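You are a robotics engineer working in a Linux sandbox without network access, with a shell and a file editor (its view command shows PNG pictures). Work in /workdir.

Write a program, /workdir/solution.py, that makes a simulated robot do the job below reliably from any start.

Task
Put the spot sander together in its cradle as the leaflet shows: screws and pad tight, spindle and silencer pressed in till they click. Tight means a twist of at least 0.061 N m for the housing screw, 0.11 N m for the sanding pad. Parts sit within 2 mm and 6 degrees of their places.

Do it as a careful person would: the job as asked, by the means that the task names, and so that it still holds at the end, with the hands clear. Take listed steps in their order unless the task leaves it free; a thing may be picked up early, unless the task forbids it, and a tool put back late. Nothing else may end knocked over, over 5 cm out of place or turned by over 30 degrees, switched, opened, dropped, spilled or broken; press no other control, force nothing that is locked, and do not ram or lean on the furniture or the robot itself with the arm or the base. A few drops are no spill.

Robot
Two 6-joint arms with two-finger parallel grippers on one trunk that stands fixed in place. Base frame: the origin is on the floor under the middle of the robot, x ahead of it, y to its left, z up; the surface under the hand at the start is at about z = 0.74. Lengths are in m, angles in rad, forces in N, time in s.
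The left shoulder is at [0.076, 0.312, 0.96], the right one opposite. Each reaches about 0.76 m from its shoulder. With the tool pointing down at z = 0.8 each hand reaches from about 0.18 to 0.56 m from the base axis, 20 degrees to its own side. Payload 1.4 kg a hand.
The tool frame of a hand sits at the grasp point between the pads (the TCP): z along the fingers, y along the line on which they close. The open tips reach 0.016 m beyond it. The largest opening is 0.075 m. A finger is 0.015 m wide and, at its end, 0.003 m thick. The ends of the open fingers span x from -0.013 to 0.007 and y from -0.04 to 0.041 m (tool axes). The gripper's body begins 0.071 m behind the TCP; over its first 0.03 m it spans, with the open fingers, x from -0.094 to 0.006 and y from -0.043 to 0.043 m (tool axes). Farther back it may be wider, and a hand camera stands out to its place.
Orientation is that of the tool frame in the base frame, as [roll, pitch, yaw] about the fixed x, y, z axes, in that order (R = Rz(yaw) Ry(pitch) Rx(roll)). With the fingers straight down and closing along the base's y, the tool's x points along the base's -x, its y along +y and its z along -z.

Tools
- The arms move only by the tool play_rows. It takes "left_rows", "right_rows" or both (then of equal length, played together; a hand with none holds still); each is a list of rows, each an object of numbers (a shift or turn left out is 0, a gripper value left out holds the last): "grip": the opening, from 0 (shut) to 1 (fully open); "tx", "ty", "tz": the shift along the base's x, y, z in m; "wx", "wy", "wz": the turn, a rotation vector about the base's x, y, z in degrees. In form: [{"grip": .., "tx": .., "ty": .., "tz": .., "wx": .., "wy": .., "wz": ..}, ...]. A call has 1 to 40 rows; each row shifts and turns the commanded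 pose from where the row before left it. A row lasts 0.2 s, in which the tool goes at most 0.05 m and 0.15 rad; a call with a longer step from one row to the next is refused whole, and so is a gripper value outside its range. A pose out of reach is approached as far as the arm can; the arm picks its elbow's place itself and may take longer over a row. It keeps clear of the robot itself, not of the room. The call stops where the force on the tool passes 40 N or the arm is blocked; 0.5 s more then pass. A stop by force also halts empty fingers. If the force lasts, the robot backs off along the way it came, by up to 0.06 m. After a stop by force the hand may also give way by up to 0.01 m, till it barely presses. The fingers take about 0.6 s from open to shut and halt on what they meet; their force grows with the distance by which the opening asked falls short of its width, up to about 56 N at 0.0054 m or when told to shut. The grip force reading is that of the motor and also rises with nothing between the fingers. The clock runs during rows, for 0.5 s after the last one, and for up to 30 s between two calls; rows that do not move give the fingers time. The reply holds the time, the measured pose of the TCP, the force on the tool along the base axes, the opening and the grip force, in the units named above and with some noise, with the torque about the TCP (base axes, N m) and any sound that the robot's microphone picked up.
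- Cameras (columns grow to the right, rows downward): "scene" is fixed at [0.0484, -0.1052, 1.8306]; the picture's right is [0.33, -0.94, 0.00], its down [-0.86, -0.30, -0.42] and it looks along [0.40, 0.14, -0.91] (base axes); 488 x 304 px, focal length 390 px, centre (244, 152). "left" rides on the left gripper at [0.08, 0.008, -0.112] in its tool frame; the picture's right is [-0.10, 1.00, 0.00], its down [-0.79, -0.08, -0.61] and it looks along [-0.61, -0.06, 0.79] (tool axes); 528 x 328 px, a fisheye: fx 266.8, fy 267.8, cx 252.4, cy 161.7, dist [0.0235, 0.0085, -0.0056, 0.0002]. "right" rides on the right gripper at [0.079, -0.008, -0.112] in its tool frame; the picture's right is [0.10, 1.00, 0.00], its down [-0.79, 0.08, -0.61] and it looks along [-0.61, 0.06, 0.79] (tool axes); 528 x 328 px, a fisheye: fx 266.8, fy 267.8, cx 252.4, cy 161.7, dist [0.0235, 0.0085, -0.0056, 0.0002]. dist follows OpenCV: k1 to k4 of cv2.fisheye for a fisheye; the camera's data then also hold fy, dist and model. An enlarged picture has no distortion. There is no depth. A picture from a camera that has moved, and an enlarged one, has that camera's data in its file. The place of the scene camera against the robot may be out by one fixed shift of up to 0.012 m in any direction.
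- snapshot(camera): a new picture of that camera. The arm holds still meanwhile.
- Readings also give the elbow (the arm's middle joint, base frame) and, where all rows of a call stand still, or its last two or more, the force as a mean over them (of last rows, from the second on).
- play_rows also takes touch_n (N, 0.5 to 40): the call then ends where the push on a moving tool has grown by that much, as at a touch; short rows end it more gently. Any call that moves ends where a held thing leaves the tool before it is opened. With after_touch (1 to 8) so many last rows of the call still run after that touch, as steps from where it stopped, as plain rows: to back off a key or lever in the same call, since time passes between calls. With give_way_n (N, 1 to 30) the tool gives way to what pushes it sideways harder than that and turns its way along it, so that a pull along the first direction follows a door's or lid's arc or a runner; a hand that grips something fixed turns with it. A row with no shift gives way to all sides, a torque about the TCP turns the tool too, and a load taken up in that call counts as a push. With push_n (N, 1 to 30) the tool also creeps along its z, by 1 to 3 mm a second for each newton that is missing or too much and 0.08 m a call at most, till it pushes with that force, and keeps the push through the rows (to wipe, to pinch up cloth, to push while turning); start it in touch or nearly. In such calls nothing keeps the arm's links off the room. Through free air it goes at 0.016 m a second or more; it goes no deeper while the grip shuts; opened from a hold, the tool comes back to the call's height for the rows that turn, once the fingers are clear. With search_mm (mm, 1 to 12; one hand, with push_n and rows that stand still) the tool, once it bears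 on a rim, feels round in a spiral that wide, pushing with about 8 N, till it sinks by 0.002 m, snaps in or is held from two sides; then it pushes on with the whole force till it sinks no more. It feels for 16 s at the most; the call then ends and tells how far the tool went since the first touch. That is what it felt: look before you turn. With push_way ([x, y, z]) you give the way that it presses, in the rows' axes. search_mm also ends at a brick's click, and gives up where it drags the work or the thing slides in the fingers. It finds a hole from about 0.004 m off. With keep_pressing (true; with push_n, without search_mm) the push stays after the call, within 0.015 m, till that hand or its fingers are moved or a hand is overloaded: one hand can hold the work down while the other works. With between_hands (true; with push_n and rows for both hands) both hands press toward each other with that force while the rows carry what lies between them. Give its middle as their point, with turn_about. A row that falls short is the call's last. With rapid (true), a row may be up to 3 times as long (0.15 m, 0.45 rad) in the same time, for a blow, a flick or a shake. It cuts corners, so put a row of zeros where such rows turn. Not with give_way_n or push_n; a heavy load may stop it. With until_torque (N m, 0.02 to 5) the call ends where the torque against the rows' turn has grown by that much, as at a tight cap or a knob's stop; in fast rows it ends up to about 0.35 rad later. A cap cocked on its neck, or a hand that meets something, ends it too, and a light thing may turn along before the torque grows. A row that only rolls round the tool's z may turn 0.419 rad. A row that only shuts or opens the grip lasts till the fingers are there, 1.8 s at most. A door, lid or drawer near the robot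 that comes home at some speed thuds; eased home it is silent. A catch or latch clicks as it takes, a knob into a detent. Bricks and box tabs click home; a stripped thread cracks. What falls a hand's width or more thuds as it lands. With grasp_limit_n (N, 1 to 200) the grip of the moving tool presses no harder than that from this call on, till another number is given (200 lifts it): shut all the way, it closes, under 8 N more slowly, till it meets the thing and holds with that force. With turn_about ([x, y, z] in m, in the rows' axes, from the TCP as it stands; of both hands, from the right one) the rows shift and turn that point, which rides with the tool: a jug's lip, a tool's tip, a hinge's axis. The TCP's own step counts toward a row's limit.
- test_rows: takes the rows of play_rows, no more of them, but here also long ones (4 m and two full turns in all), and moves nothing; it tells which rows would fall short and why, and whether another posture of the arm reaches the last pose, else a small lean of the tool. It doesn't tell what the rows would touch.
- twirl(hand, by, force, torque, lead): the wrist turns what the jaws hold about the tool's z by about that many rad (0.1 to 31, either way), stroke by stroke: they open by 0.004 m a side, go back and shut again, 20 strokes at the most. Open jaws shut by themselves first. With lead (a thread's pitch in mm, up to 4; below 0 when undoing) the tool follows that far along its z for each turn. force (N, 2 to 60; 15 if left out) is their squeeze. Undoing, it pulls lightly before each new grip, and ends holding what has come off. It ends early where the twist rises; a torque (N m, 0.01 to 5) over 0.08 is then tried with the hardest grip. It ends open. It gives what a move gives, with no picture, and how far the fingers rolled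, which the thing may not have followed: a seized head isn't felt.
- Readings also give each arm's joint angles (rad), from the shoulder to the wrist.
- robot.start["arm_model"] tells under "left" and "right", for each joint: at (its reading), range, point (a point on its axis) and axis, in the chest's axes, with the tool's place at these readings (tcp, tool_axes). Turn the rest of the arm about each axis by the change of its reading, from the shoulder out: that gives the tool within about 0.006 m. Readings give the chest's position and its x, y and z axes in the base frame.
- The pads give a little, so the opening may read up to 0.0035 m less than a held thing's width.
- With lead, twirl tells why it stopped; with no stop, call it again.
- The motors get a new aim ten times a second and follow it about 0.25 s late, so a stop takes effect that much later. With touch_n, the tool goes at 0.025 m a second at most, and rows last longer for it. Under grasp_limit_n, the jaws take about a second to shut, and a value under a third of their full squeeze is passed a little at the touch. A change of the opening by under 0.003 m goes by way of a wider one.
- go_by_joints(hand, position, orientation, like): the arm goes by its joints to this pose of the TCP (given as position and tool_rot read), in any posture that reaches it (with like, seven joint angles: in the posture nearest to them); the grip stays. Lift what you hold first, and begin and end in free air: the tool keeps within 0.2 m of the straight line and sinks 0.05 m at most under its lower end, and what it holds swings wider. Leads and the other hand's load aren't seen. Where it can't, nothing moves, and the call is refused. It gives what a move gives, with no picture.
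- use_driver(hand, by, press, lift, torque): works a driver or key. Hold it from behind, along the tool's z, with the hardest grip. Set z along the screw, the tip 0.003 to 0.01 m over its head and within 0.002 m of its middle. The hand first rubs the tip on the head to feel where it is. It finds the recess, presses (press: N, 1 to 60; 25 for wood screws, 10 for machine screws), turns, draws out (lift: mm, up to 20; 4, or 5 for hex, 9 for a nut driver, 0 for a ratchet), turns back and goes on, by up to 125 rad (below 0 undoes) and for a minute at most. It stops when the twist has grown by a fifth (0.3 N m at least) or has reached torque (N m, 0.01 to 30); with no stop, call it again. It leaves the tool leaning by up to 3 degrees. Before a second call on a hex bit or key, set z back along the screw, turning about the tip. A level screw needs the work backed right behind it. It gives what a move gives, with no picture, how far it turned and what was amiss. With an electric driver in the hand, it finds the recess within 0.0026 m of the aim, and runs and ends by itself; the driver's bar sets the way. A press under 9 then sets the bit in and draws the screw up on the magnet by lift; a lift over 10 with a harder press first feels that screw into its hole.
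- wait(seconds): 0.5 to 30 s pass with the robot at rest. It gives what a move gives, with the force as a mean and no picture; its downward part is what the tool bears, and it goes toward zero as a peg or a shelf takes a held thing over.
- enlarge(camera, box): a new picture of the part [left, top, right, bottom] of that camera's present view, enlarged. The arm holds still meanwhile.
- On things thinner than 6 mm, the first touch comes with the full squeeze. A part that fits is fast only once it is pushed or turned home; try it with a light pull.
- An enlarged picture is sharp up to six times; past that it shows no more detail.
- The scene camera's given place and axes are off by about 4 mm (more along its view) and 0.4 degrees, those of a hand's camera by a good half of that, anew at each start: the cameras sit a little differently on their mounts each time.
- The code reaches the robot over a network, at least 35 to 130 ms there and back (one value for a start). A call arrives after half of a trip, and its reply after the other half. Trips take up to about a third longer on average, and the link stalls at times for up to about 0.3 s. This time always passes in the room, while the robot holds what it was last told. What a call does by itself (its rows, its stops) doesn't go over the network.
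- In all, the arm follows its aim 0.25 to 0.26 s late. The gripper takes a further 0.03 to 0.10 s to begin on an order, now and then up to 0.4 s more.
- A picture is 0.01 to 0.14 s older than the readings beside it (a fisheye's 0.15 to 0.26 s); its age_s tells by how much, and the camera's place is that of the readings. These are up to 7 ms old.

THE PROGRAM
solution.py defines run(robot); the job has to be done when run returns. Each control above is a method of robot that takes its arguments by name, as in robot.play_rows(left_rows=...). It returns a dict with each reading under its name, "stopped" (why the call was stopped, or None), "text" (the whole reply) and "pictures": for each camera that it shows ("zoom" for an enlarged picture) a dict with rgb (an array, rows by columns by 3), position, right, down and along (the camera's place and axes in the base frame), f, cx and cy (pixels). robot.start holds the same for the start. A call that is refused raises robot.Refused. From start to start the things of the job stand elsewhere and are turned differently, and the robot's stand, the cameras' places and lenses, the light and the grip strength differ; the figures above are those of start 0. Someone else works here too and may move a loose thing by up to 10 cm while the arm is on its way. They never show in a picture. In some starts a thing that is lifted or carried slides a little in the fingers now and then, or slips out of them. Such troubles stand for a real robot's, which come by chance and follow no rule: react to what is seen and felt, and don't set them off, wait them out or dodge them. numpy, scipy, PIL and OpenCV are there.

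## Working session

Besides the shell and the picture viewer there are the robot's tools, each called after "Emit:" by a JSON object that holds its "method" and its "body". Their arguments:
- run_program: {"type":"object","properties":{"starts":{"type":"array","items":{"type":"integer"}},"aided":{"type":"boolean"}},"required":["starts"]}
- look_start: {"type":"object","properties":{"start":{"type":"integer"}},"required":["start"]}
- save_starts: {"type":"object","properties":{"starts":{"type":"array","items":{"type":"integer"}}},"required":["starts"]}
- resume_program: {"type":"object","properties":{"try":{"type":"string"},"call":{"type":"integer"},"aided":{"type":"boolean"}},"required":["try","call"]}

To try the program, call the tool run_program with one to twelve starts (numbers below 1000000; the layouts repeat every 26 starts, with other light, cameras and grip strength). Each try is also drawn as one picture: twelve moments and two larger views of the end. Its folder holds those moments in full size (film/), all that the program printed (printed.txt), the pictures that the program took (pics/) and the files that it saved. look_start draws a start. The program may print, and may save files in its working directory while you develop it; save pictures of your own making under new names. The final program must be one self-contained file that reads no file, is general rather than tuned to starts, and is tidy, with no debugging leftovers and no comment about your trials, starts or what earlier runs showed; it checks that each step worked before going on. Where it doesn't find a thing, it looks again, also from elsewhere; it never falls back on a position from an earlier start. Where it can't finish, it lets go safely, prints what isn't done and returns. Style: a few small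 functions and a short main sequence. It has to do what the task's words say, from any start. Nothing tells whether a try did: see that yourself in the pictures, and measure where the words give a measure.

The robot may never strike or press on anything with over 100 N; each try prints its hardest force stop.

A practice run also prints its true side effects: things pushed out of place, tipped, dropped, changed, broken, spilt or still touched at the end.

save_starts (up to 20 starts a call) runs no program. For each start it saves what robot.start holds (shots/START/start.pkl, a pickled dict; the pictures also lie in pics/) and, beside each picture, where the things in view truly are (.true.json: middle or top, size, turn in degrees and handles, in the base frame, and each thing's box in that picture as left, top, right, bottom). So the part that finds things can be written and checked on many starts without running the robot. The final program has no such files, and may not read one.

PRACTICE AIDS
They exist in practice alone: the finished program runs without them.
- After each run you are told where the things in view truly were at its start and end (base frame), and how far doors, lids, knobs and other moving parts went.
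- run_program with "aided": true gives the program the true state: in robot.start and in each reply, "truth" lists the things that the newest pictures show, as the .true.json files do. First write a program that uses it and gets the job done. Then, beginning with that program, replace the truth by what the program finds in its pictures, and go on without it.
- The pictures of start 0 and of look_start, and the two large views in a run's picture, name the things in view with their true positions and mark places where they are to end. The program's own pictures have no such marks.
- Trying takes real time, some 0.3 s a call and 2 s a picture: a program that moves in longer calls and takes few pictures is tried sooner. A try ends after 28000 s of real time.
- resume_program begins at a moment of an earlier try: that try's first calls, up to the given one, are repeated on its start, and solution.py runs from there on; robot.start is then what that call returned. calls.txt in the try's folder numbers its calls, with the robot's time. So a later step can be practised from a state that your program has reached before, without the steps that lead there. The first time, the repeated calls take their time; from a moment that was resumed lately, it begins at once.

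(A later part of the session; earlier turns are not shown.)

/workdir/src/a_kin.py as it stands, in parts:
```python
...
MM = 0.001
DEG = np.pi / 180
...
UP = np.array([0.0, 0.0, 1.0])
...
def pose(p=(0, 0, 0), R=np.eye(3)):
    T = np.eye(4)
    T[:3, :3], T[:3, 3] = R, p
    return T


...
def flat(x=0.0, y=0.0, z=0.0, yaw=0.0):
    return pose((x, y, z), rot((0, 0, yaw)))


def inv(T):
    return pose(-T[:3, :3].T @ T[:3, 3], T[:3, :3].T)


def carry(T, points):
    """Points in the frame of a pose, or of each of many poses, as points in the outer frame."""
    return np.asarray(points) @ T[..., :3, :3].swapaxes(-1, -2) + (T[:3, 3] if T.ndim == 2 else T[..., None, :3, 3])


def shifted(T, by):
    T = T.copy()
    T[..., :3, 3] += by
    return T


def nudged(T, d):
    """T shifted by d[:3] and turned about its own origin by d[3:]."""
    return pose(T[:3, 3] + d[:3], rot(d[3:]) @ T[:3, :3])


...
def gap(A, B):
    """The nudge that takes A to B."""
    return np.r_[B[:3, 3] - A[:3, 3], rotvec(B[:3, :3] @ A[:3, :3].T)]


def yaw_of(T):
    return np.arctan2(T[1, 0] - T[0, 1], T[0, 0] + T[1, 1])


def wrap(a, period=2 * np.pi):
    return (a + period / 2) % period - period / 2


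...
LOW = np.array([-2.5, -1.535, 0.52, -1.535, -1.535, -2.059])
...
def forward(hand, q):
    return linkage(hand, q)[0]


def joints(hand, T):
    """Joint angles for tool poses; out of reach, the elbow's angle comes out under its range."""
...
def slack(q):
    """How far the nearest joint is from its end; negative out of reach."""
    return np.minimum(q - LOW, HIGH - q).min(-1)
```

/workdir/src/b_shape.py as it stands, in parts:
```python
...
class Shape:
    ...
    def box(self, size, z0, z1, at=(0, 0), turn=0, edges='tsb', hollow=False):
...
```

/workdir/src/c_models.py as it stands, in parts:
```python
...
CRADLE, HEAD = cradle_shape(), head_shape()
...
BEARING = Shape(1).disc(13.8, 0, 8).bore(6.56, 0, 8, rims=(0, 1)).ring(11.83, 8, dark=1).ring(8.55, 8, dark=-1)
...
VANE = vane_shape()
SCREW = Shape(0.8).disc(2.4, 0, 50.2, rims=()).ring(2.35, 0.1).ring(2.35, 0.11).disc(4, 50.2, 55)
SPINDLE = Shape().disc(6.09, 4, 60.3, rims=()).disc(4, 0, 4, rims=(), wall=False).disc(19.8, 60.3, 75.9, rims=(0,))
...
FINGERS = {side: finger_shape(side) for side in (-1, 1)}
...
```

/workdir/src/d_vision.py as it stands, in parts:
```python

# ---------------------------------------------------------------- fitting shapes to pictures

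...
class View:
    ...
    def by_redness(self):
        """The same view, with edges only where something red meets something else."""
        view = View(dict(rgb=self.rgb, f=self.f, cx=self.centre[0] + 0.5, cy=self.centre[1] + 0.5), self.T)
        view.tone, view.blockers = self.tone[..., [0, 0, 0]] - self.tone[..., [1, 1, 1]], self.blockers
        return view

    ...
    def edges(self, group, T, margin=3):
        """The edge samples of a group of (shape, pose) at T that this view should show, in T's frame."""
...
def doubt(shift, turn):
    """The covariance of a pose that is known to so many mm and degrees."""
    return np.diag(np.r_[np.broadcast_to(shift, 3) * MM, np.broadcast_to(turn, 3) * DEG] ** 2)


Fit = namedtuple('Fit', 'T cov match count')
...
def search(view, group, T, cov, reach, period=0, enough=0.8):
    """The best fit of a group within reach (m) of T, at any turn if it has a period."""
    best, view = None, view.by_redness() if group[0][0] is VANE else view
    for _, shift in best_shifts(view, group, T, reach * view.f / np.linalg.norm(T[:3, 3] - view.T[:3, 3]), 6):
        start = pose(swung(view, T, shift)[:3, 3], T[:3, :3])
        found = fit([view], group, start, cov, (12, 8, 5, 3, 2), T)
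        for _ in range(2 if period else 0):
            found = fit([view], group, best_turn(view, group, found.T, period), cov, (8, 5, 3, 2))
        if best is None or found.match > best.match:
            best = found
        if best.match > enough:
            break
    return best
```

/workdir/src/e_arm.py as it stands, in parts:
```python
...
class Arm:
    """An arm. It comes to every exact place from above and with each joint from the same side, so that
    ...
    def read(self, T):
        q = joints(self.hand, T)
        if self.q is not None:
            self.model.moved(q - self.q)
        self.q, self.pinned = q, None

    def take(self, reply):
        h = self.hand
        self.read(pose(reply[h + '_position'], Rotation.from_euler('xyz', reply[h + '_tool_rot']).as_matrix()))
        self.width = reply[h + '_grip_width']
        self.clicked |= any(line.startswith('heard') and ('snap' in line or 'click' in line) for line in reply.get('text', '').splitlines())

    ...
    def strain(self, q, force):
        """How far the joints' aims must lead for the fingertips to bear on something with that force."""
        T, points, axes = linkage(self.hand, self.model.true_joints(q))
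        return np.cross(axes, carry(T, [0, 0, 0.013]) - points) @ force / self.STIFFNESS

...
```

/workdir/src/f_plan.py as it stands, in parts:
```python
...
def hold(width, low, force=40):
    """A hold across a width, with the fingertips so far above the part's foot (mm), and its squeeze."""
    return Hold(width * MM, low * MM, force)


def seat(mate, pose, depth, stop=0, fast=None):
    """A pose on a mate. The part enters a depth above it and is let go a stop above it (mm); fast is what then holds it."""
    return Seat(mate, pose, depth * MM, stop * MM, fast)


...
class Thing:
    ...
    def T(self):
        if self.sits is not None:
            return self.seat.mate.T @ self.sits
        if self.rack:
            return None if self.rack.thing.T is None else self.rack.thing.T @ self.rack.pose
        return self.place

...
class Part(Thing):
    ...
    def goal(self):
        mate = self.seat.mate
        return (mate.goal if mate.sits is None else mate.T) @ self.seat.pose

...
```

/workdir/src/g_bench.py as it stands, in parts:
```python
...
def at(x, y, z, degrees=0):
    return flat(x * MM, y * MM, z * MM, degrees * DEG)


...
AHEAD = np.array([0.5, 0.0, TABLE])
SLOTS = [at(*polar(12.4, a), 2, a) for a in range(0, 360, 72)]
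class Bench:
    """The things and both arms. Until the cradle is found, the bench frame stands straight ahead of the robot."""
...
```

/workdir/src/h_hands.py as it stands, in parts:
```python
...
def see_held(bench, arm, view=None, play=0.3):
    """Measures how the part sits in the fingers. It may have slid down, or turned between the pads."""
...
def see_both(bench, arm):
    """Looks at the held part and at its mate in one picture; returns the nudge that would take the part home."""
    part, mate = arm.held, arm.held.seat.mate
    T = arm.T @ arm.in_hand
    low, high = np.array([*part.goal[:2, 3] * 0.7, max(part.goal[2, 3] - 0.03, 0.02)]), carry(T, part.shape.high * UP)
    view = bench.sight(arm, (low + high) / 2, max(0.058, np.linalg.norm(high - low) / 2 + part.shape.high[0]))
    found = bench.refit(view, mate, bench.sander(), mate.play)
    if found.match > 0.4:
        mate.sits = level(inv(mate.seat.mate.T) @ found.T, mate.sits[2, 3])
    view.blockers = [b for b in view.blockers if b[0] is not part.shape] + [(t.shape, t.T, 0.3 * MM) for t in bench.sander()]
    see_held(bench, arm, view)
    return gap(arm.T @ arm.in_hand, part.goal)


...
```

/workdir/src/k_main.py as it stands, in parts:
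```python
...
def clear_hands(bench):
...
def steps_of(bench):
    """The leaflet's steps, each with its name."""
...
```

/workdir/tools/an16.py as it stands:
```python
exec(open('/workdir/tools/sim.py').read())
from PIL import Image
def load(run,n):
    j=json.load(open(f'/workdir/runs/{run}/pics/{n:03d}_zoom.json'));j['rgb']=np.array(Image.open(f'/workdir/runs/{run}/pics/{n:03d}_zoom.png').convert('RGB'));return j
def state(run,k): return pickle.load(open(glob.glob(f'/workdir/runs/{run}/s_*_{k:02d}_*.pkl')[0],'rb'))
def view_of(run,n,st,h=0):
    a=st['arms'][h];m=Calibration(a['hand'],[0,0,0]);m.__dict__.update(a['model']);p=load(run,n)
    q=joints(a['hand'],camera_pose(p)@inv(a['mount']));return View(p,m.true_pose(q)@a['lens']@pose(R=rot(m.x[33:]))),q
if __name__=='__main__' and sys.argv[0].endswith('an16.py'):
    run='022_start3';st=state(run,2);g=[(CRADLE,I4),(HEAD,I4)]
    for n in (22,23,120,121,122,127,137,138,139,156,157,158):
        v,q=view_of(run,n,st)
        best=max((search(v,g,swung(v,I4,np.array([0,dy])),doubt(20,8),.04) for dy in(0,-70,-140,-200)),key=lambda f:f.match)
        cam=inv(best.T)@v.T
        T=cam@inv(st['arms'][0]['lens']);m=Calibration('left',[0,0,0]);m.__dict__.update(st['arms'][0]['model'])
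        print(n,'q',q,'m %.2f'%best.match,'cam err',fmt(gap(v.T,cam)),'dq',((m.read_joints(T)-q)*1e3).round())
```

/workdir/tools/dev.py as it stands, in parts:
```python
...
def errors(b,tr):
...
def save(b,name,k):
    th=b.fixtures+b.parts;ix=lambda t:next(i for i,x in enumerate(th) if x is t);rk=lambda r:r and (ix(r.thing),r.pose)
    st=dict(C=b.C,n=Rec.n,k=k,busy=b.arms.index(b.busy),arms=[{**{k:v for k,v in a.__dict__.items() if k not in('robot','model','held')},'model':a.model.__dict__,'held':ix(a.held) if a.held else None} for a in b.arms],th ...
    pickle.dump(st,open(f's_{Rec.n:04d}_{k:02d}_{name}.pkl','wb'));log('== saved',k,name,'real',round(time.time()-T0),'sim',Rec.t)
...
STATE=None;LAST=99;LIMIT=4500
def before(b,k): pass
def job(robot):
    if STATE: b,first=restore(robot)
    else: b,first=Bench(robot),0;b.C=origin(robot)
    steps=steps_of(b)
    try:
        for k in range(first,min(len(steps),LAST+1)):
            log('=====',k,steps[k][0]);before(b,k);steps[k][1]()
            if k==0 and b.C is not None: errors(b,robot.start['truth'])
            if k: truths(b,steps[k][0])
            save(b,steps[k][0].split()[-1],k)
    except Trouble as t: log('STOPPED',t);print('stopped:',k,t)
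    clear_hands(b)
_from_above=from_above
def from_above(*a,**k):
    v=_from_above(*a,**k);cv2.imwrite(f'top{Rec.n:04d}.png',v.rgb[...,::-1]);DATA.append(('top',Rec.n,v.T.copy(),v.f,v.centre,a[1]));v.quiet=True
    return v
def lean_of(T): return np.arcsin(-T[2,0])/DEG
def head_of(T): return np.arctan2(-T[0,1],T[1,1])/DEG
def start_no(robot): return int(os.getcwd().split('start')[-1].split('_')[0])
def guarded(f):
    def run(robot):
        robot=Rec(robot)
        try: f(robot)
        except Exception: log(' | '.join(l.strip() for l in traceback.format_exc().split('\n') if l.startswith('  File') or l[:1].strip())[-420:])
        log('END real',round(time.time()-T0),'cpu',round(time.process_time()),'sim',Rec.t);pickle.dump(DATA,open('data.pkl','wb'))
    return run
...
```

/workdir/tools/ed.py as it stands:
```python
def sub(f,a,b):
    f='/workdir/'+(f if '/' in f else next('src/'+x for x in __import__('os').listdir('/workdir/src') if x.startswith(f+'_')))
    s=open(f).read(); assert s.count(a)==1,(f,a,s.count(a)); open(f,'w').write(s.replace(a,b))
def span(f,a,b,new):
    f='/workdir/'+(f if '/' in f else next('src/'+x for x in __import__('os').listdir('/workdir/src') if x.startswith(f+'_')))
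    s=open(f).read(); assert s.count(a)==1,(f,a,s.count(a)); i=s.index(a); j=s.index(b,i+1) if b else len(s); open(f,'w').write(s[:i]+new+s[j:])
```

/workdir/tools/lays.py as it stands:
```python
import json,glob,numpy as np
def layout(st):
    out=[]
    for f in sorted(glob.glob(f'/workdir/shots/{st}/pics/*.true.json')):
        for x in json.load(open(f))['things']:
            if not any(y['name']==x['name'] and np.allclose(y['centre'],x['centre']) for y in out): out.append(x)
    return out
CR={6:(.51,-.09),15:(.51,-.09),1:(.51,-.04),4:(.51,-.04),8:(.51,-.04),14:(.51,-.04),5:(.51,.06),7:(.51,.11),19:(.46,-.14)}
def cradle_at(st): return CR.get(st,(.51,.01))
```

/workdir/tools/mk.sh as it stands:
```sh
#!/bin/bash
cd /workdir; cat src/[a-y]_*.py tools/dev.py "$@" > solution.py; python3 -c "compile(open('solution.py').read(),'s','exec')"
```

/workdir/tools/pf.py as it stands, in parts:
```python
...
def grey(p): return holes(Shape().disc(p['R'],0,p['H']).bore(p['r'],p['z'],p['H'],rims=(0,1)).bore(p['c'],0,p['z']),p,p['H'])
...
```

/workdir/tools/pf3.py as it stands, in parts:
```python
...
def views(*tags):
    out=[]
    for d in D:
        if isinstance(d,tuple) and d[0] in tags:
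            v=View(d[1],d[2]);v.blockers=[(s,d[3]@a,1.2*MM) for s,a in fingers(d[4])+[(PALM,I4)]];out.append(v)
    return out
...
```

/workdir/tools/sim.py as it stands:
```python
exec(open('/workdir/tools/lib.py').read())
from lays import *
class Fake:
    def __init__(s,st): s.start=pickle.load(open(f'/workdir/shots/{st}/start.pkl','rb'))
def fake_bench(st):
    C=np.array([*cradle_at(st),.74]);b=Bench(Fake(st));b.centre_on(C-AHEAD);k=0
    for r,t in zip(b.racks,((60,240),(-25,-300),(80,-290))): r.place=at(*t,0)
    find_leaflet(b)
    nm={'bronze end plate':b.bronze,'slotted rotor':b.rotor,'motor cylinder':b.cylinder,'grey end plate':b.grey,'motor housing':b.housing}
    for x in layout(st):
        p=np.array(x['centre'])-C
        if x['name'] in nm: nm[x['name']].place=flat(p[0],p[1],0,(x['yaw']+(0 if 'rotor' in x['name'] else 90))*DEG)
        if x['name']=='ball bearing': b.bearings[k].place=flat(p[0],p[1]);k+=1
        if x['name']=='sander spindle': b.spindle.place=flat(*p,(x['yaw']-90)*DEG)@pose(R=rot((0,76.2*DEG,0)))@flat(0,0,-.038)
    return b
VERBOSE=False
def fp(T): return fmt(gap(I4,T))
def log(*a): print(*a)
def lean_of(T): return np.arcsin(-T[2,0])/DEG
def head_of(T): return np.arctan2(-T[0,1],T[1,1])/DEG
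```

View /workdir/v/a.png

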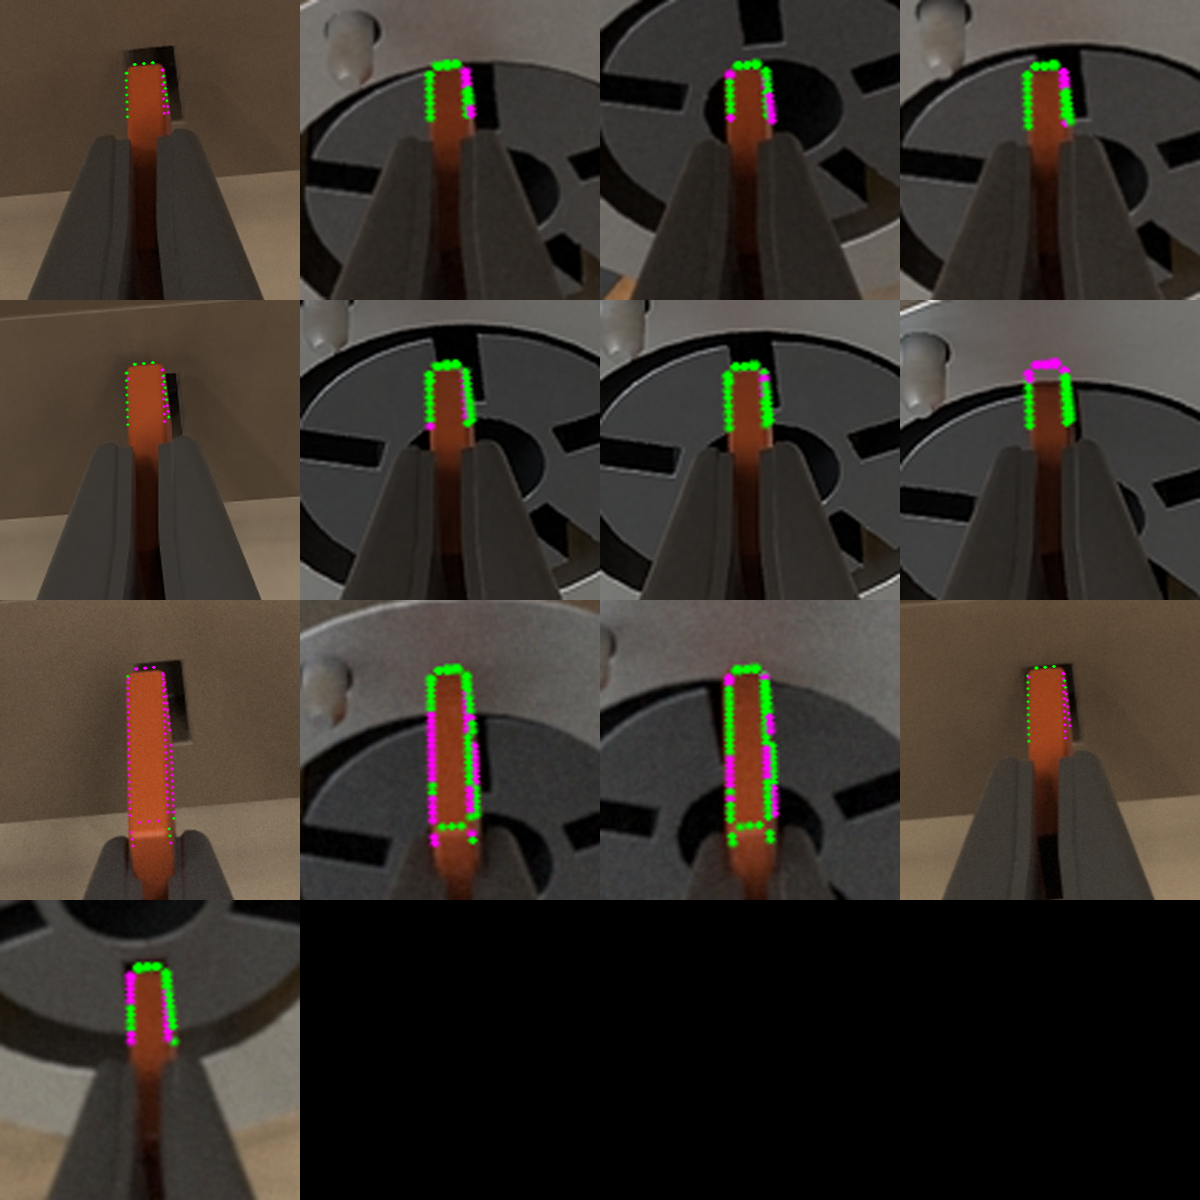

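```bash
cd /workdir; cat > /tmp/e.py <<'E'
exec(open('/workdir/tools/ed.py').read())
sub('d','''    best, view = None, view.by_redness() if group[0][0] is VANE else view
''','''    best, plain = None, view
    if group[0][0] is VANE:
        view = view.by_redness()
''')
sub('d','''            break
    return best
''','''            break
    return best if view is plain else best._replace(T=fit([plain], group, best.T, doubt(0.3, 0.3), (3, 2)).T)
''')
sub('h','''    see_held(bench, arm, view)
''','''    if part.shape is not VANE or (arm.T @ arm.in_hand)[2, 3] > part.goal[2, 3] + part.seat.depth + MM:
        see_held(bench, arm, view)
''')
E
python3 /tmp/e.py; python3 /tmp/t.py | awk '{printf "%s ", $0; if (NR%3==0) print ""}' | cut -c1-200; echo
cat > tools/fake.py <<'E'
# offline smoke test: perfect arm, oracle vision.  usage: fake.py START [fault ...]
exec(open('/workdir/tools/sim.py').read())
import os,traceback,copy
ST=int(sys.argv[1]);FAULTS=dict(a.split('=') for a in sys.argv[2:]);os.makedirs('/tmp/fk',exist_ok=True);os.chdir('/tmp/fk')
W=fake_bench(ST);C=np.array([*cradle_at(ST),.74]);rng=np.random.default_rng(ST)
for p in W.parts+W.fixtures: p.true=p.T.copy();p.on=p is W.head
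def seats_of(p):
    m=W.bronze if p is W.rotor else W.rotor if p.shape is VANE else W.housing if p.shape in(SCREW,SPINDLE) else W.spindle if p is W.pad else W.head
    if p.shape is VANE: return [m.true@s for s in SLOTS]
    if p.shape is SCREW: return [m.true@s.seat.pose for s in W.screws]
    if p.shape is BEARING: return [W.head.true@at(0,0,35)]+[W.grey.true@at(0,0,3)]*W.grey.on
    return [m.true@p.seat.pose]
def seat_near(p,T,r=1.2*MM): return next((S for S in seats_of(p) if np.hypot(*(S-T)[:2,3])<r and T[2,3]<S[2,3]+p.seat.depth+MM),None)
class R:
    class Refused(Exception): pass
    def __init__(s):
        s.start=W.robot.start;s.t=0;s.h={}
        for a in W.arms: s.h[a.hand]=dict(aim=a.aim.copy(),T=a.aim.copy(),w=.075,held=None,mount=a.mount,opt=a.optics,count=0)
    def reply(s,stopped=None,text=''):
        r=dict(stopped=stopped,text=text,time_s=round(s.t,1))
        for k,h in s.h.items(): r|={k+'_position':h['T'][:3,3],k+'_tool_rot':Rotation.from_matrix(h['T'][:3,:3]).as_euler('xyz'),k+'_grip_width':h['w']}
        return r
    def drop(s,h,lost=False):
        p,h['held']=h['held'],None;S=None if lost else seat_near(p,p.true,2*MM)
        if S is not None:
            z=S[2,3] if p.seat.fast!='thread' else p.true[2,3] if p.on else S[2,3]+5.1*MM
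            p.true=flat(*S[:2,3],z,yaw_of(S) if p.period and p is not W.rotor else yaw_of(p.true));p.on=True
        else:
            xy=p.true[:2,3]+(np.array([0,.13]) if np.hypot(*p.true[:2,3])<.1 else 0);r=p.rests[-1] if lost else p.rests[0]
            p.true=flat(*xy,0,yaw_of(p.true@inv(r)))@shifted(r,-r[:3,3]*[1,1,0]);p.on=False;print('   [world] on table',p.name,fp(p.true))
    def play_rows(s,left_rows=None,right_rows=None,rapid=False,until_torque=None,grasp_limit_n=None):
        hand='left' if left_rows else 'right';h=s.h[hand];text='';s.t+=.6;assert 0<len(left_rows or right_rows)<=40
        for r in left_rows or right_rows:
            d=np.array([r[k] for k in('tx','ty','tz','wx','wy','wz')])*[1,1,1,DEG,DEG,DEG];s.t+=.2
            if np.linalg.norm(d[:3])>.05*(1+2*rapid) or np.linalg.norm(d[3:])>.15*(1+2*rapid): raise s.Refused(f'long row {d}')
            h['aim']=nudged(h['aim'],d);q=joints(hand,h['aim'])
            if slack(q)<-.25: print('   [world] out of reach',q)
            p=h['held'];T=forward(hand,q-Arm.SIDES*np.array([4.5,6,3,3,2,3])*1e-3+rng.normal(size=6)*3e-4)
            if p:
                P=shifted(T,-C)@h['in'];S=seat_near(p,P,6*MM);turn=wrap(yaw_of(P)-yaw_of(p.true));h['count']+=1
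                if p.on and p.seat.fast=='thread':
                    z=p.true[2,3]+turn/2/np.pi*.8*MM;p.true=flat(*p.true[:2,3],max(z,seat_near(p,p.true)[2,3]),yaw_of(P))
                    if z<p.true[2,3] and until_torque: h['aim']=h['T'];return s.reply('the torque grew by the amount asked')
                elif p.shape is VANE and seat_near(p,p.true,2*MM) is not None and P[2,3]<.064 and abs(turn)>.02:
                    for x in [W.rotor]+[v for v in W.vanes if v.on]: x.true=flat(yaw=turn)@x.true
                    p.true=P
                else:
                    low=(S[2,3]+(5.1*MM if p.seat.fast=='thread' else 0) if S is not None else 0 if P[2,2]>.9 else -1)
                    if P[2,3]<low: text='heard: snap' if p.seat.fast=='click' and S is not None else '';T=shifted(T,(low-P[2,3])*UP)
                    p.true=shifted(T,-C)@h['in']
                    if FAULTS.get(p.name.split()[0])==str(h['count']): del FAULTS[p.name.split()[0]];s.drop(h,True);h['w']=0;h['aim']=h['T']=T;return s.reply('the held thing left the tool')
            h['T']=T
            if 'grip' in r:
                w=r['grip']*.075
                if p and w>h['w']+MM: s.drop(h)
                if not h['held']:
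                    for x in W.parts[1:]:
                        I=inv(shifted(T,-C))@x.true;g=carry(I,x.hold.low*UP)
                        if w<x.hold.width<h['w'] and np.linalg.norm(g-[0,0,.014])<.007 and not(x.on and x.seat.fast!='thread'): h['held'],h['in'],h['count']=x,I,0;h['w']=x.hold.width-MM;break
                    else: h['w']=w
        return s.reply(None,text)
    def enlarge(s,camera,box):
        s.t+=.1
        if camera=='scene': return dict(pictures=dict(zoom=s.start['pictures']['scene']))
        h=s.h[camera];T=h['T']@h['mount'];o=h['opt'];k=528/(box[2]-box[0]);assert box[0]>-1e-6 and box[3]<328.01
        return dict(pictures=dict(zoom=dict(rgb=np.zeros((528,528,3),np.uint8),f=o['f']*k*.9,cx=(o['cx']-box[0])*k,cy=(o['cy']-box[1])*k,position=T[:3,3],right=T[:3,0],down=T[:3,1],along=T[:3,2])))
robot=R()
def oracle(view,group,T,reach,period=0):
    shape=group[0][0]
    if shape in FINGERS.values(): return Fit(T,doubt(.1,.1),.9,99)
    cam=min((shifted(h['T']@h['mount'],-C) for h in robot.h.values()),key=lambda c:np.linalg.norm((c-view.T)[:3,3]));fix=view.T@inv(cam)
    x=min((x for x in W.parts+W.fixtures if x.shape is shape),key=lambda x:np.linalg.norm((fix@x.true-T)[:3,3]));X=fix@x.true
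    if isinstance(x,Part): X=min((X@flat(yaw=a) for a in np.arange(0,6.28,x.period or DEG/2)),key=lambda Y:np.linalg.norm(gap(Y,T)[3:]))
    n=len(view.edges(group,X));ok=np.linalg.norm((X-T)[:3,3])<reach*1.5+.002 and n>8
    if n<25: print('   [world] few edges',x.name,n)
    return Fit(X if ok else T,doubt(.1,.1),.9*ok,n)
def search(view,group,T,cov,reach,period=0,enough=.8): return oracle(view,group,T,reach)
def fit(views,group,T,cov,*a): return oracle(views[0],group,T,.003)
def spot(view,group,rests,period,cells,slack=1,count=4):
    if group[0][0] is CRADLE: return [(.9,pose(C-AHEAD))]
    return [(.9,x.true) for x in W.parts+W.fixtures if x.shape is group[0][0] and not x.on and len(cells) and np.abs(cells-x.true[:3,3])[:,:2].max(1).min()<.06 and any(abs(r[2,2]-x.true[2,2])<.1 and abs(r[2,3]-x.true[2,3])<.003 for r in rests)]
def truths(*a): pass
def log(*a):
    if str(a[0]).startswith(('##','TROU','   rotor','   better','   tighten','   regrip','   clicked')): print(*[round(float(x),2) if isinstance(x,(float,np.floating)) else x for x in a])
b=Bench(robot)
for k,(name,step) in enumerate(steps_of(b)):
    try: step()
    except Trouble as t: print('STOPPED',k,name,t);break
clear_hands(b);print('sim',round(robot.t),'off:',[p.name for p in W.parts[1:] if not p.on or p.true[2,3]>seat_near(p,p.true)[2,3]+MM/2])
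E
time python3 tools/fake.py 0 2>&1 | tail -60 | cut -c1-150
```

```text
022_start2    140 m0.68 n35 [-0.43 0.22 -0.47 -0.04 0.39 -0.01]   142 m0.74 n36 [0.02 0.18 0.18 0.00 -0.22 0.01] 
  144 m0.81 n35 [-0.04 -0.16 0.03 0.01 -0.13 0.02]   146 m0.80 n35 [0.07 0.09 0.02 0.00 -0.01 -0.00]   148 m0.80 n36 [-0.06 -0.10 0.03 -0.02 -0.13 -0.01] 
  150 m0.10 n26 [-0.01 0.16 0.00 0.01 0.00 0.00]   152 m0.02 n40 [-0.09 0.02 -0.04 0.00 0.01 0.00]   155 m0.79 n36 [0.24 0.10 0.21 -0.01 -0.12 -0.01] 
  157 m0.70 n36 [-0.22 -0.25 -0.19 0.02 0.09 0.01]   159 m0.76 n36 [-0.07 0.18 0.07 0.02 -0.14 0.01]   161 m0.79 n38 [-0.03 -0.04 0.08 0.00 -0.16 -0.00] 
  163 m0.79 n37 [-0.05 -0.05 0.04 -0.00 -0.12 0.00]   165 m0.81 n38 [-0.03 0.00 0.13 -0.01 -0.23 -0.00]   167 m0.70 n38 [-0.08 0.12 0.09 0.01 -0.17 0.00] 
022_start0    141 m0.70 n38 [-0.57 0.06 -0.72 -0.09 0.58 -0.02]   143 m0.78 n38 [0.04 0.04 0.07 -0.00 -0.11 0.00] 
  145 m0.81 n38 [0.01 -0.06 0.10 0.01 -0.19 0.01]   147 m0.87 n39 [-0.03 0.02 0.05 0.00 -0.13 0.01]   149 m0.83 n38 [-0.02 0.08 0.04 -0.03 -0.10 -0.00] 
  151 m0.75 n38 [0.04 -0.09 0.01 -0.01 -0.00 -0.02]   153 m0.85 n38 [-0.07 -0.03 0.02 -0.00 -0.11 0.00]   155 m0.86 n38 [-0.01 0.08 0.07 -0.01 -0.14 -0.00] 
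  157 m0.82 n38 [-0.04 -0.02 0.04 -0.00 -0.11 -0.01]   159 m0.55 n33 [-0.61 0.02 -0.60 0.02 0.41 0.01]   161 m0.00 n43 [-0.00 0.06 0.00 0.01 0.00 0.00] 
  164 m0.78 n38 [-0.05 -0.03 -0.04 -0.01 -0.00 -0.02]   166 m0.77 n38 [0.00 -0.02 0.09 -0.02 -0.14 -0.00]   168 m0.78 n38 [-0.03 0.02 0.03 -0.00 -0.09 -0.00] 
022_start7    171 m0.60 n89 [-0.35 -0.20 -0.28 -0.28 -0.19 -0.08]   173 m0.66 n87 [0.09 -0.10 0.07 -0.10 0.07 -0.01] 
  175 m0.57 n89 [-0.03 0.27 0.21 -0.05 -0.20 -0.02]   177 m0.71 n87 [-0.10 -0.14 -0.19 -0.20 0.13 -0.00]   179 m0.72 n87 [0.01 -0.03 -0.04 -0.11 0.12 -0.01] 
  182 m0.66 n87 [0.02 -0.04 -0.04 -0.10 -0.10 0.01]   185 m0.61 n87 [0.00 0.05 -0.05 -0.08 0.23 0.01]   188 m0.67 n82 [0.08 -0.06 0.09 0.09 0.50 -0.00] 
  191 m0.63 n85 [0.02 -0.04 0.00 0.04 0.39 0.01] 022_start5    187 m0.64 n44 [-0.69 0.03 -0.90 -0.08 0.66 -0.03] 
  189 m0.92 n42 [-0.03 0.06 -0.03 0.07 0.06 0.03]   191 m0.68 n44 [0.03 -0.13 0.08 0.01 -0.10 0.02]   193 m0.78 n45 [-0.00 0.04 0.17 -0.02 -0.27 0.01] 
  195 m0.26 n43 [-0.09 0.05 -0.08 0.04 0.07 0.02]   197 m0.27 n45 [0.18 -0.13 0.08 -0.02 -0.02 -0.02] 

TROUBLE the bronze plate does not show in its seat
   [world] few edges bronze plate 0
   [world] few edges bronze plate 0
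   [world] few edges bronze plate 0
   [world] few edges bronze plate 0
   [world] few edges bronze plate 0
   [world] few edges bronze plate 0
   [world] few edges bronze plate 0
   [world] few edges bronze plate 0
##### bronze plate left ease 0.92 direct True lean 18.0
   [world] on table bronze plate [-5.10 134.04 0.00 0.00 0.00 0.05]
   [world] few edges bronze plate 0
   [world] few edges bronze plate 0
   [world] few edges bronze plate 0
   [world] few edges bronze plate 0
   [world] few edges bronze plate 0
   [world] few edges bronze plate 0
   [world] few edges bronze plate 0
   [world] few edges bronze plate 0
TROUBLE the bronze plate does not show in its seat
   [world] few edges bronze plate 0
   [world] few edges bronze plate 0
   [world] few edges bronze plate 0
   [world] few edges bronze plate 0
   [world] few edges bronze plate 0
   [world] few edges bronze plate 0
   [world] few edges bronze plate 0
   [world] few edges bronze plate 0
##### bronze plate left ease 0.92 direct True lean 18.0
   [world] on table bronze plate [-5.18 133.97 0.00 0.00 0.00 0.09]
   [world] few edges bronze plate 0
   [world] few edges bronze plate 0
   [world] few edges bronze plate 0
   [world] few edges bronze plate 0
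   [world] few edges bronze plate 0
   [world] few edges bronze plate 0
   [world] few edges bronze plate 0
   [world] few edges bronze plate 0
TROUBLE the bronze plate does not show in its seat
   [world] few edges bronze plate 0
   [world] few edges bronze plate 0
   [world] few edges bronze plate 0
   [world] few edges bronze plate 0
   [world] few edges bronze plate 0
   [world] few edges bronze plate 0
   [world] few edges bronze plate 0
   [world] few edges bronze plate 0
##### bronze plate left ease 0.92 direct True lean 18.0
   [world] on table bronze plate [-5.61 133.95 0.00 0.00 0.00 -0.02]
   [world] few edges bronze plate 0
   [world] few edges bronze plate 0
   [world] few edges bronze plate 0
   [world] few edges bronze plate 0
   [world] few edges bronze plate 0
   [world] few edges bronze plate 0
   [world] few edges bronze plate 0
   [world] few edges bronze plate 0
TROUBLE the bronze plate does not show in its seat
STOPPED 2 fitting the bronze plate the bronze plate does not show in its seat
sim 403 off: ['bronze plate', 'rotor', 'cylinder', 'vane', 'vane', 'vane', 'vane', 'vane', 'grey plate', 'second bearing', 'housing', 'screw', 'screw'
real	0m18.266s
user	0m23.225s
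sys	0m0.197s
```

```bash
cd /workdir; cat > /tmp/e.py <<'E'
exec(open('/workdir/tools/ed.py').read())
sub('tools/fake.py',"""                    p.true=shifted(T,-C)@h['in']
""","""                    if S is not None and P[2,3]<S[2,3]+p.seat.depth-MM: T=shifted(T,(S-P)[:3,3]*[1,1,0])
                    p.true=shifted(T,-C)@h['in']
""")
sub('tools/fake.py',"if n<25:","if 0<n<25:")
E
python3 /tmp/e.py; time python3 tools/fake.py 0 2>&1 | uniq | tail -70 | cut -c1-150
```

```text
leaflet 0.39621922 [169.00 -50.00 0.00 0.00 0.00 -0.86]
##### first bearing left ease 0.66 direct True lean 18.0
##### bronze plate left ease 0.9 direct True lean 18.0
   [world] on table bronze plate [-5.53 133.39 0.00 0.00 0.00 0.02]
TROUBLE the bronze plate does not show in its seat
##### bronze plate left ease 0.92 direct True lean 18.0
   [world] on table bronze plate [-5.45 133.86 0.00 0.00 0.00 -0.01]
TROUBLE the bronze plate does not show in its seat
##### bronze plate left ease 0.92 direct True lean 18.0
   [world] on table bronze plate [-5.29 133.62 0.00 0.00 0.00 0.08]
TROUBLE the bronze plate does not show in its seat
##### bronze plate left ease 0.92 direct True lean 18.0
   [world] on table bronze plate [-5.33 133.59 0.00 0.00 0.00 -0.13]
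TROUBLE the bronze plate does not show in its seat
##### bronze plate left ease 0.92 direct True lean 18.0
   [world] on table bronze plate [-5.59 133.58 0.00 0.00 0.00 -0.08]
TROUBLE the bronze plate does not show in its seat
##### bronze plate left ease 0.92 direct True lean 18.0
   [world] on table bronze plate [-5.23 133.60 0.00 0.00 0.00 0.02]
TROUBLE the bronze plate does not show in its seat
##### bronze plate left ease 0.92 direct True lean 18.0
   [world] on table bronze plate [-5.21 133.96 0.00 0.00 0.00 0.04]
TROUBLE the bronze plate does not show in its seat
##### bronze plate left ease 0.92 direct True lean 18.0
   [world] on table bronze plate [-5.39 133.69 0.00 0.00 0.00 0.07]
TROUBLE the bronze plate does not show in its seat
STOPPED 2 fitting the bronze plate the bronze plate does not show in its seat
sim 364 off: ['bronze plate', 'rotor', 'cylinder', 'vane', 'vane', 'vane', 'vane', 'vane', 'grey plate', 'second bearing', 'housing', 'screw', 'screw'
real	0m18.249s
user	0m23.229s
sys	0m0.210s
```

```bash
cd /workdir; cat > /tmp/e.py <<'E'
exec(open('/workdir/tools/ed.py').read())
sub('tools/fake.py',"p=h['held'];T=forward(hand,q-Arm.SIDES","p=h['held'];T=forward(hand,q-W.arms[hand=='right'].strain(q,UP*(p.weight if p else 0))-Arm.SIDES")
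sub('tools/fake.py',"S=seat_near(p,P,6*MM)","S=seat_near(p,P,(6 if seat_near(p,p.true) is None else 25)*MM)")
E
python3 /tmp/e.py; time python3 tools/fake.py 0 2>&1 | uniq | head -90 | cut -c1-150
```

```text
leaflet 0.39621922 [169.00 -50.00 0.00 0.00 0.00 -0.86]
##### first bearing left ease 0.66 direct True lean 18.0
##### bronze plate left ease 0.9 direct True lean 18.0
##### rotor left ease 0.81 direct True lean 24.0
##### cylinder left ease 0.53 direct False lean 36.0
   better place [(np.float64(0.9175653063302827), np.int64(172))] [-110.00 220.00 0.00 0.00 0.00 -24.00]
   [world] on table cylinder [-122.53 221.25 0.00 0.00 0.00 -24.24]
##### cylinder left ease 1.06 direct True lean 18.0
##### vane left ease 0.82 direct True lean 18.0
   [world] few edges vane 11
TROUBLE the vane does not go in
STOPPED 5 fitting the vane the vane does not go in
   better place [(np.float64(1.1395967403098126), np.int64(119))] [-50.00 120.00 0.00 0.00 0.00 -24.00]
   [world] on table vane [-50.23 119.72 0.00 0.00 0.00 -24.07]
sim 782 off: ['vane', 'vane', 'vane', 'vane', 'vane', 'grey plate', 'second bearing', 'housing', 'screw', 'screw', 'screw', 'spindle', 'silencer', 'pa
real	0m19.488s
user	0m21.269s
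sys	0m0.207s
```

```bash
cd /workdir; cat > /tmp/e.py <<'E'
exec(open('/workdir/tools/ed.py').read())
sub('tools/fake.py',"return next((S for S in seats_of(p) if","return next((S for S in sorted(seats_of(p),key=lambda S:np.linalg.norm((S-T)[:3,3])) if")
E
python3 /tmp/e.py; time python3 tools/fake.py 0 2>&1 | uniq | sed -n 9,100p | cut -c1-150
```

```text
##### vane left ease 0.82 direct True lean 18.0
   [world] few edges vane 11
   rotor off 0.82 turn -0.82 [-0.00 0.00 44.00 0.00 0.00 -89.18]
##### vane left ease 0.78 direct True lean 18.0
   [world] few edges vane 11
   rotor off 0.82 turn -36.82 [0.00 -0.00 44.00 0.00 0.00 -89.18]
   rotor off -36.1 turn 0.1 [0.00 -0.00 44.00 -0.00 -0.00 -126.10]
##### vane left ease 0.73 direct True lean 24.0
   [world] few edges vane 17
   rotor off -36.1 turn 0.1 [0.00 -0.00 44.00 -0.00 -0.00 -126.10]
##### vane left ease 0.73 direct True lean 24.0
   [world] few edges vane 13
   rotor off -36.1 turn -35.9 [0.00 -0.00 44.00 -0.00 -0.00 -126.10]
   rotor off -67.4 turn -4.6 [0.00 -0.00 44.00 -0.00 -0.00 -157.40]
   [world] few edges vane 23
##### vane left ease 0.73 direct True lean 24.0
   [world] few edges vane 19
   rotor off -67.4 turn -4.6 [0.00 -0.00 44.00 -0.00 -0.00 -157.40]
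   rotor off -62.39 turn -9.61 [0.00 -0.00 44.00 -0.00 -0.00 -152.39]
   rotor off -65.85 turn -6.15 [0.00 0.00 44.00 -0.00 -0.00 -155.85]
   rotor off -59.7 turn -12.3 [-0.00 0.00 44.00 -0.00 -0.00 -149.70]
##### grey plate right ease 0.85 direct True lean 24.0
##### second bearing right ease 0.95 direct True lean 24.0
##### housing left ease -inf direct False lean -30.0
   better place [(np.float64(1.0137953694519717), np.int64(160))] [-190.00 -380.00 0.00 0.00 0.00 60.00]
   [world] on table housing [-197.06 -378.54 0.00 0.00 0.00 60.16]
##### housing right ease 0.84 direct True lean 24.0
##### screw right ease 0.33 direct True lean 30.0
   [world] few edges screw 17
##### screw right ease 1.0 direct True lean 18.0
   [world] few edges screw 17
##### screw right ease 0.25 direct True lean 30.0
   [world] few edges screw 19
##### screw down screw left 128 lean 36.0
   tighten left 124 lean 30.0
##### screw down screw right 168 lean 30.0
   tighten right 72 lean 18.0
##### screw down screw left 56 lean 30.0
   tighten left 56 lean 30.0
##### spindle right ease -0.22 direct False lean 60.0
   better place [(np.float64(0.2962571033801078), np.int64(256)), (np.float64(0.5735176006943687), np.int64(206)), (np.float64(0.14532216547489687), n
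   [world] on table spindle [-185.64 -276.63 4.94 -47.39 65.36 60.44]
##### spindle right ease 0.4 direct True lean 36.0
   clicked True [-0.01 -0.02 0.00 0.35 0.23 0.10]
##### silencer right ease 1.17 direct True lean 12.0
   clicked True [0.01 -0.02 -0.18 -0.02 0.07 -0.34]
##### pad right ease 0.95 direct True lean 24.0
##### screw down pad left 148 lean 48.0
   tighten left 108 lean 24.0
sim 1561 off: []
real	0m49.868s
user	0m51.566s
sys	0m0.344s
```

```bash
cd /workdir; cat > /tmp/e.py <<'E'
exec(open('/workdir/tools/ed.py').read())
span('tools/dev.py','''    try:
        for k in range(first''','''    clear_hands(b)
_from''','''    for k in range(first,min(len(steps),LAST+1)):
        if skip(start_no(robot),k): continue
        try:
            log('=====',k,steps[k][0]);before(b,k);steps[k][1]()
            if k==0 and b.C is not None: errors(b,robot.start['truth'])
            if k: truths(b,steps[k][0])
            save(b,steps[k][0].split()[-1],k)
        except TimeoutError: raise
        except Exception as t:
            log('FAILED',k,t,'' if isinstance(t,Trouble) else trace());print('failed:',k,t)
            if k<5 or k in (10,12,19,21) or not GO_ON: break
            clear_hands(b)
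''')
sub('tools/dev.py',"def before(b,k): pass\n","def before(b,k): pass\ndef skip(st,k): return False\nGO_ON=True\ndef trace(): return ' | '.join(l.strip() for l in traceback.format_exc().split('\\n') if l.startswith('  File') or l[:1].strip())[-420:]\n")
sub('tools/dev.py',"log(' | '.join(l.strip() for l in traceback.format_exc().split('\\n') if l.startswith('  File') or l[:1].strip())[-420:])","log(trace())")
E
python3 /tmp/e.py; cat > tools/x9.py <<'E'
TRIES=4;LIMIT=5400
def before(b,k):
    global TRIES,VERBOSE
    if k>=21: TRIES=2;VERBOSE=True
def skip(st,k): return st in (4,7,8,10) and (5<=k<=9 or 14<=k<=15 or 17<=k<=18)
E
tools/mk.sh tools/x9.py
```

```text
(no output)
```

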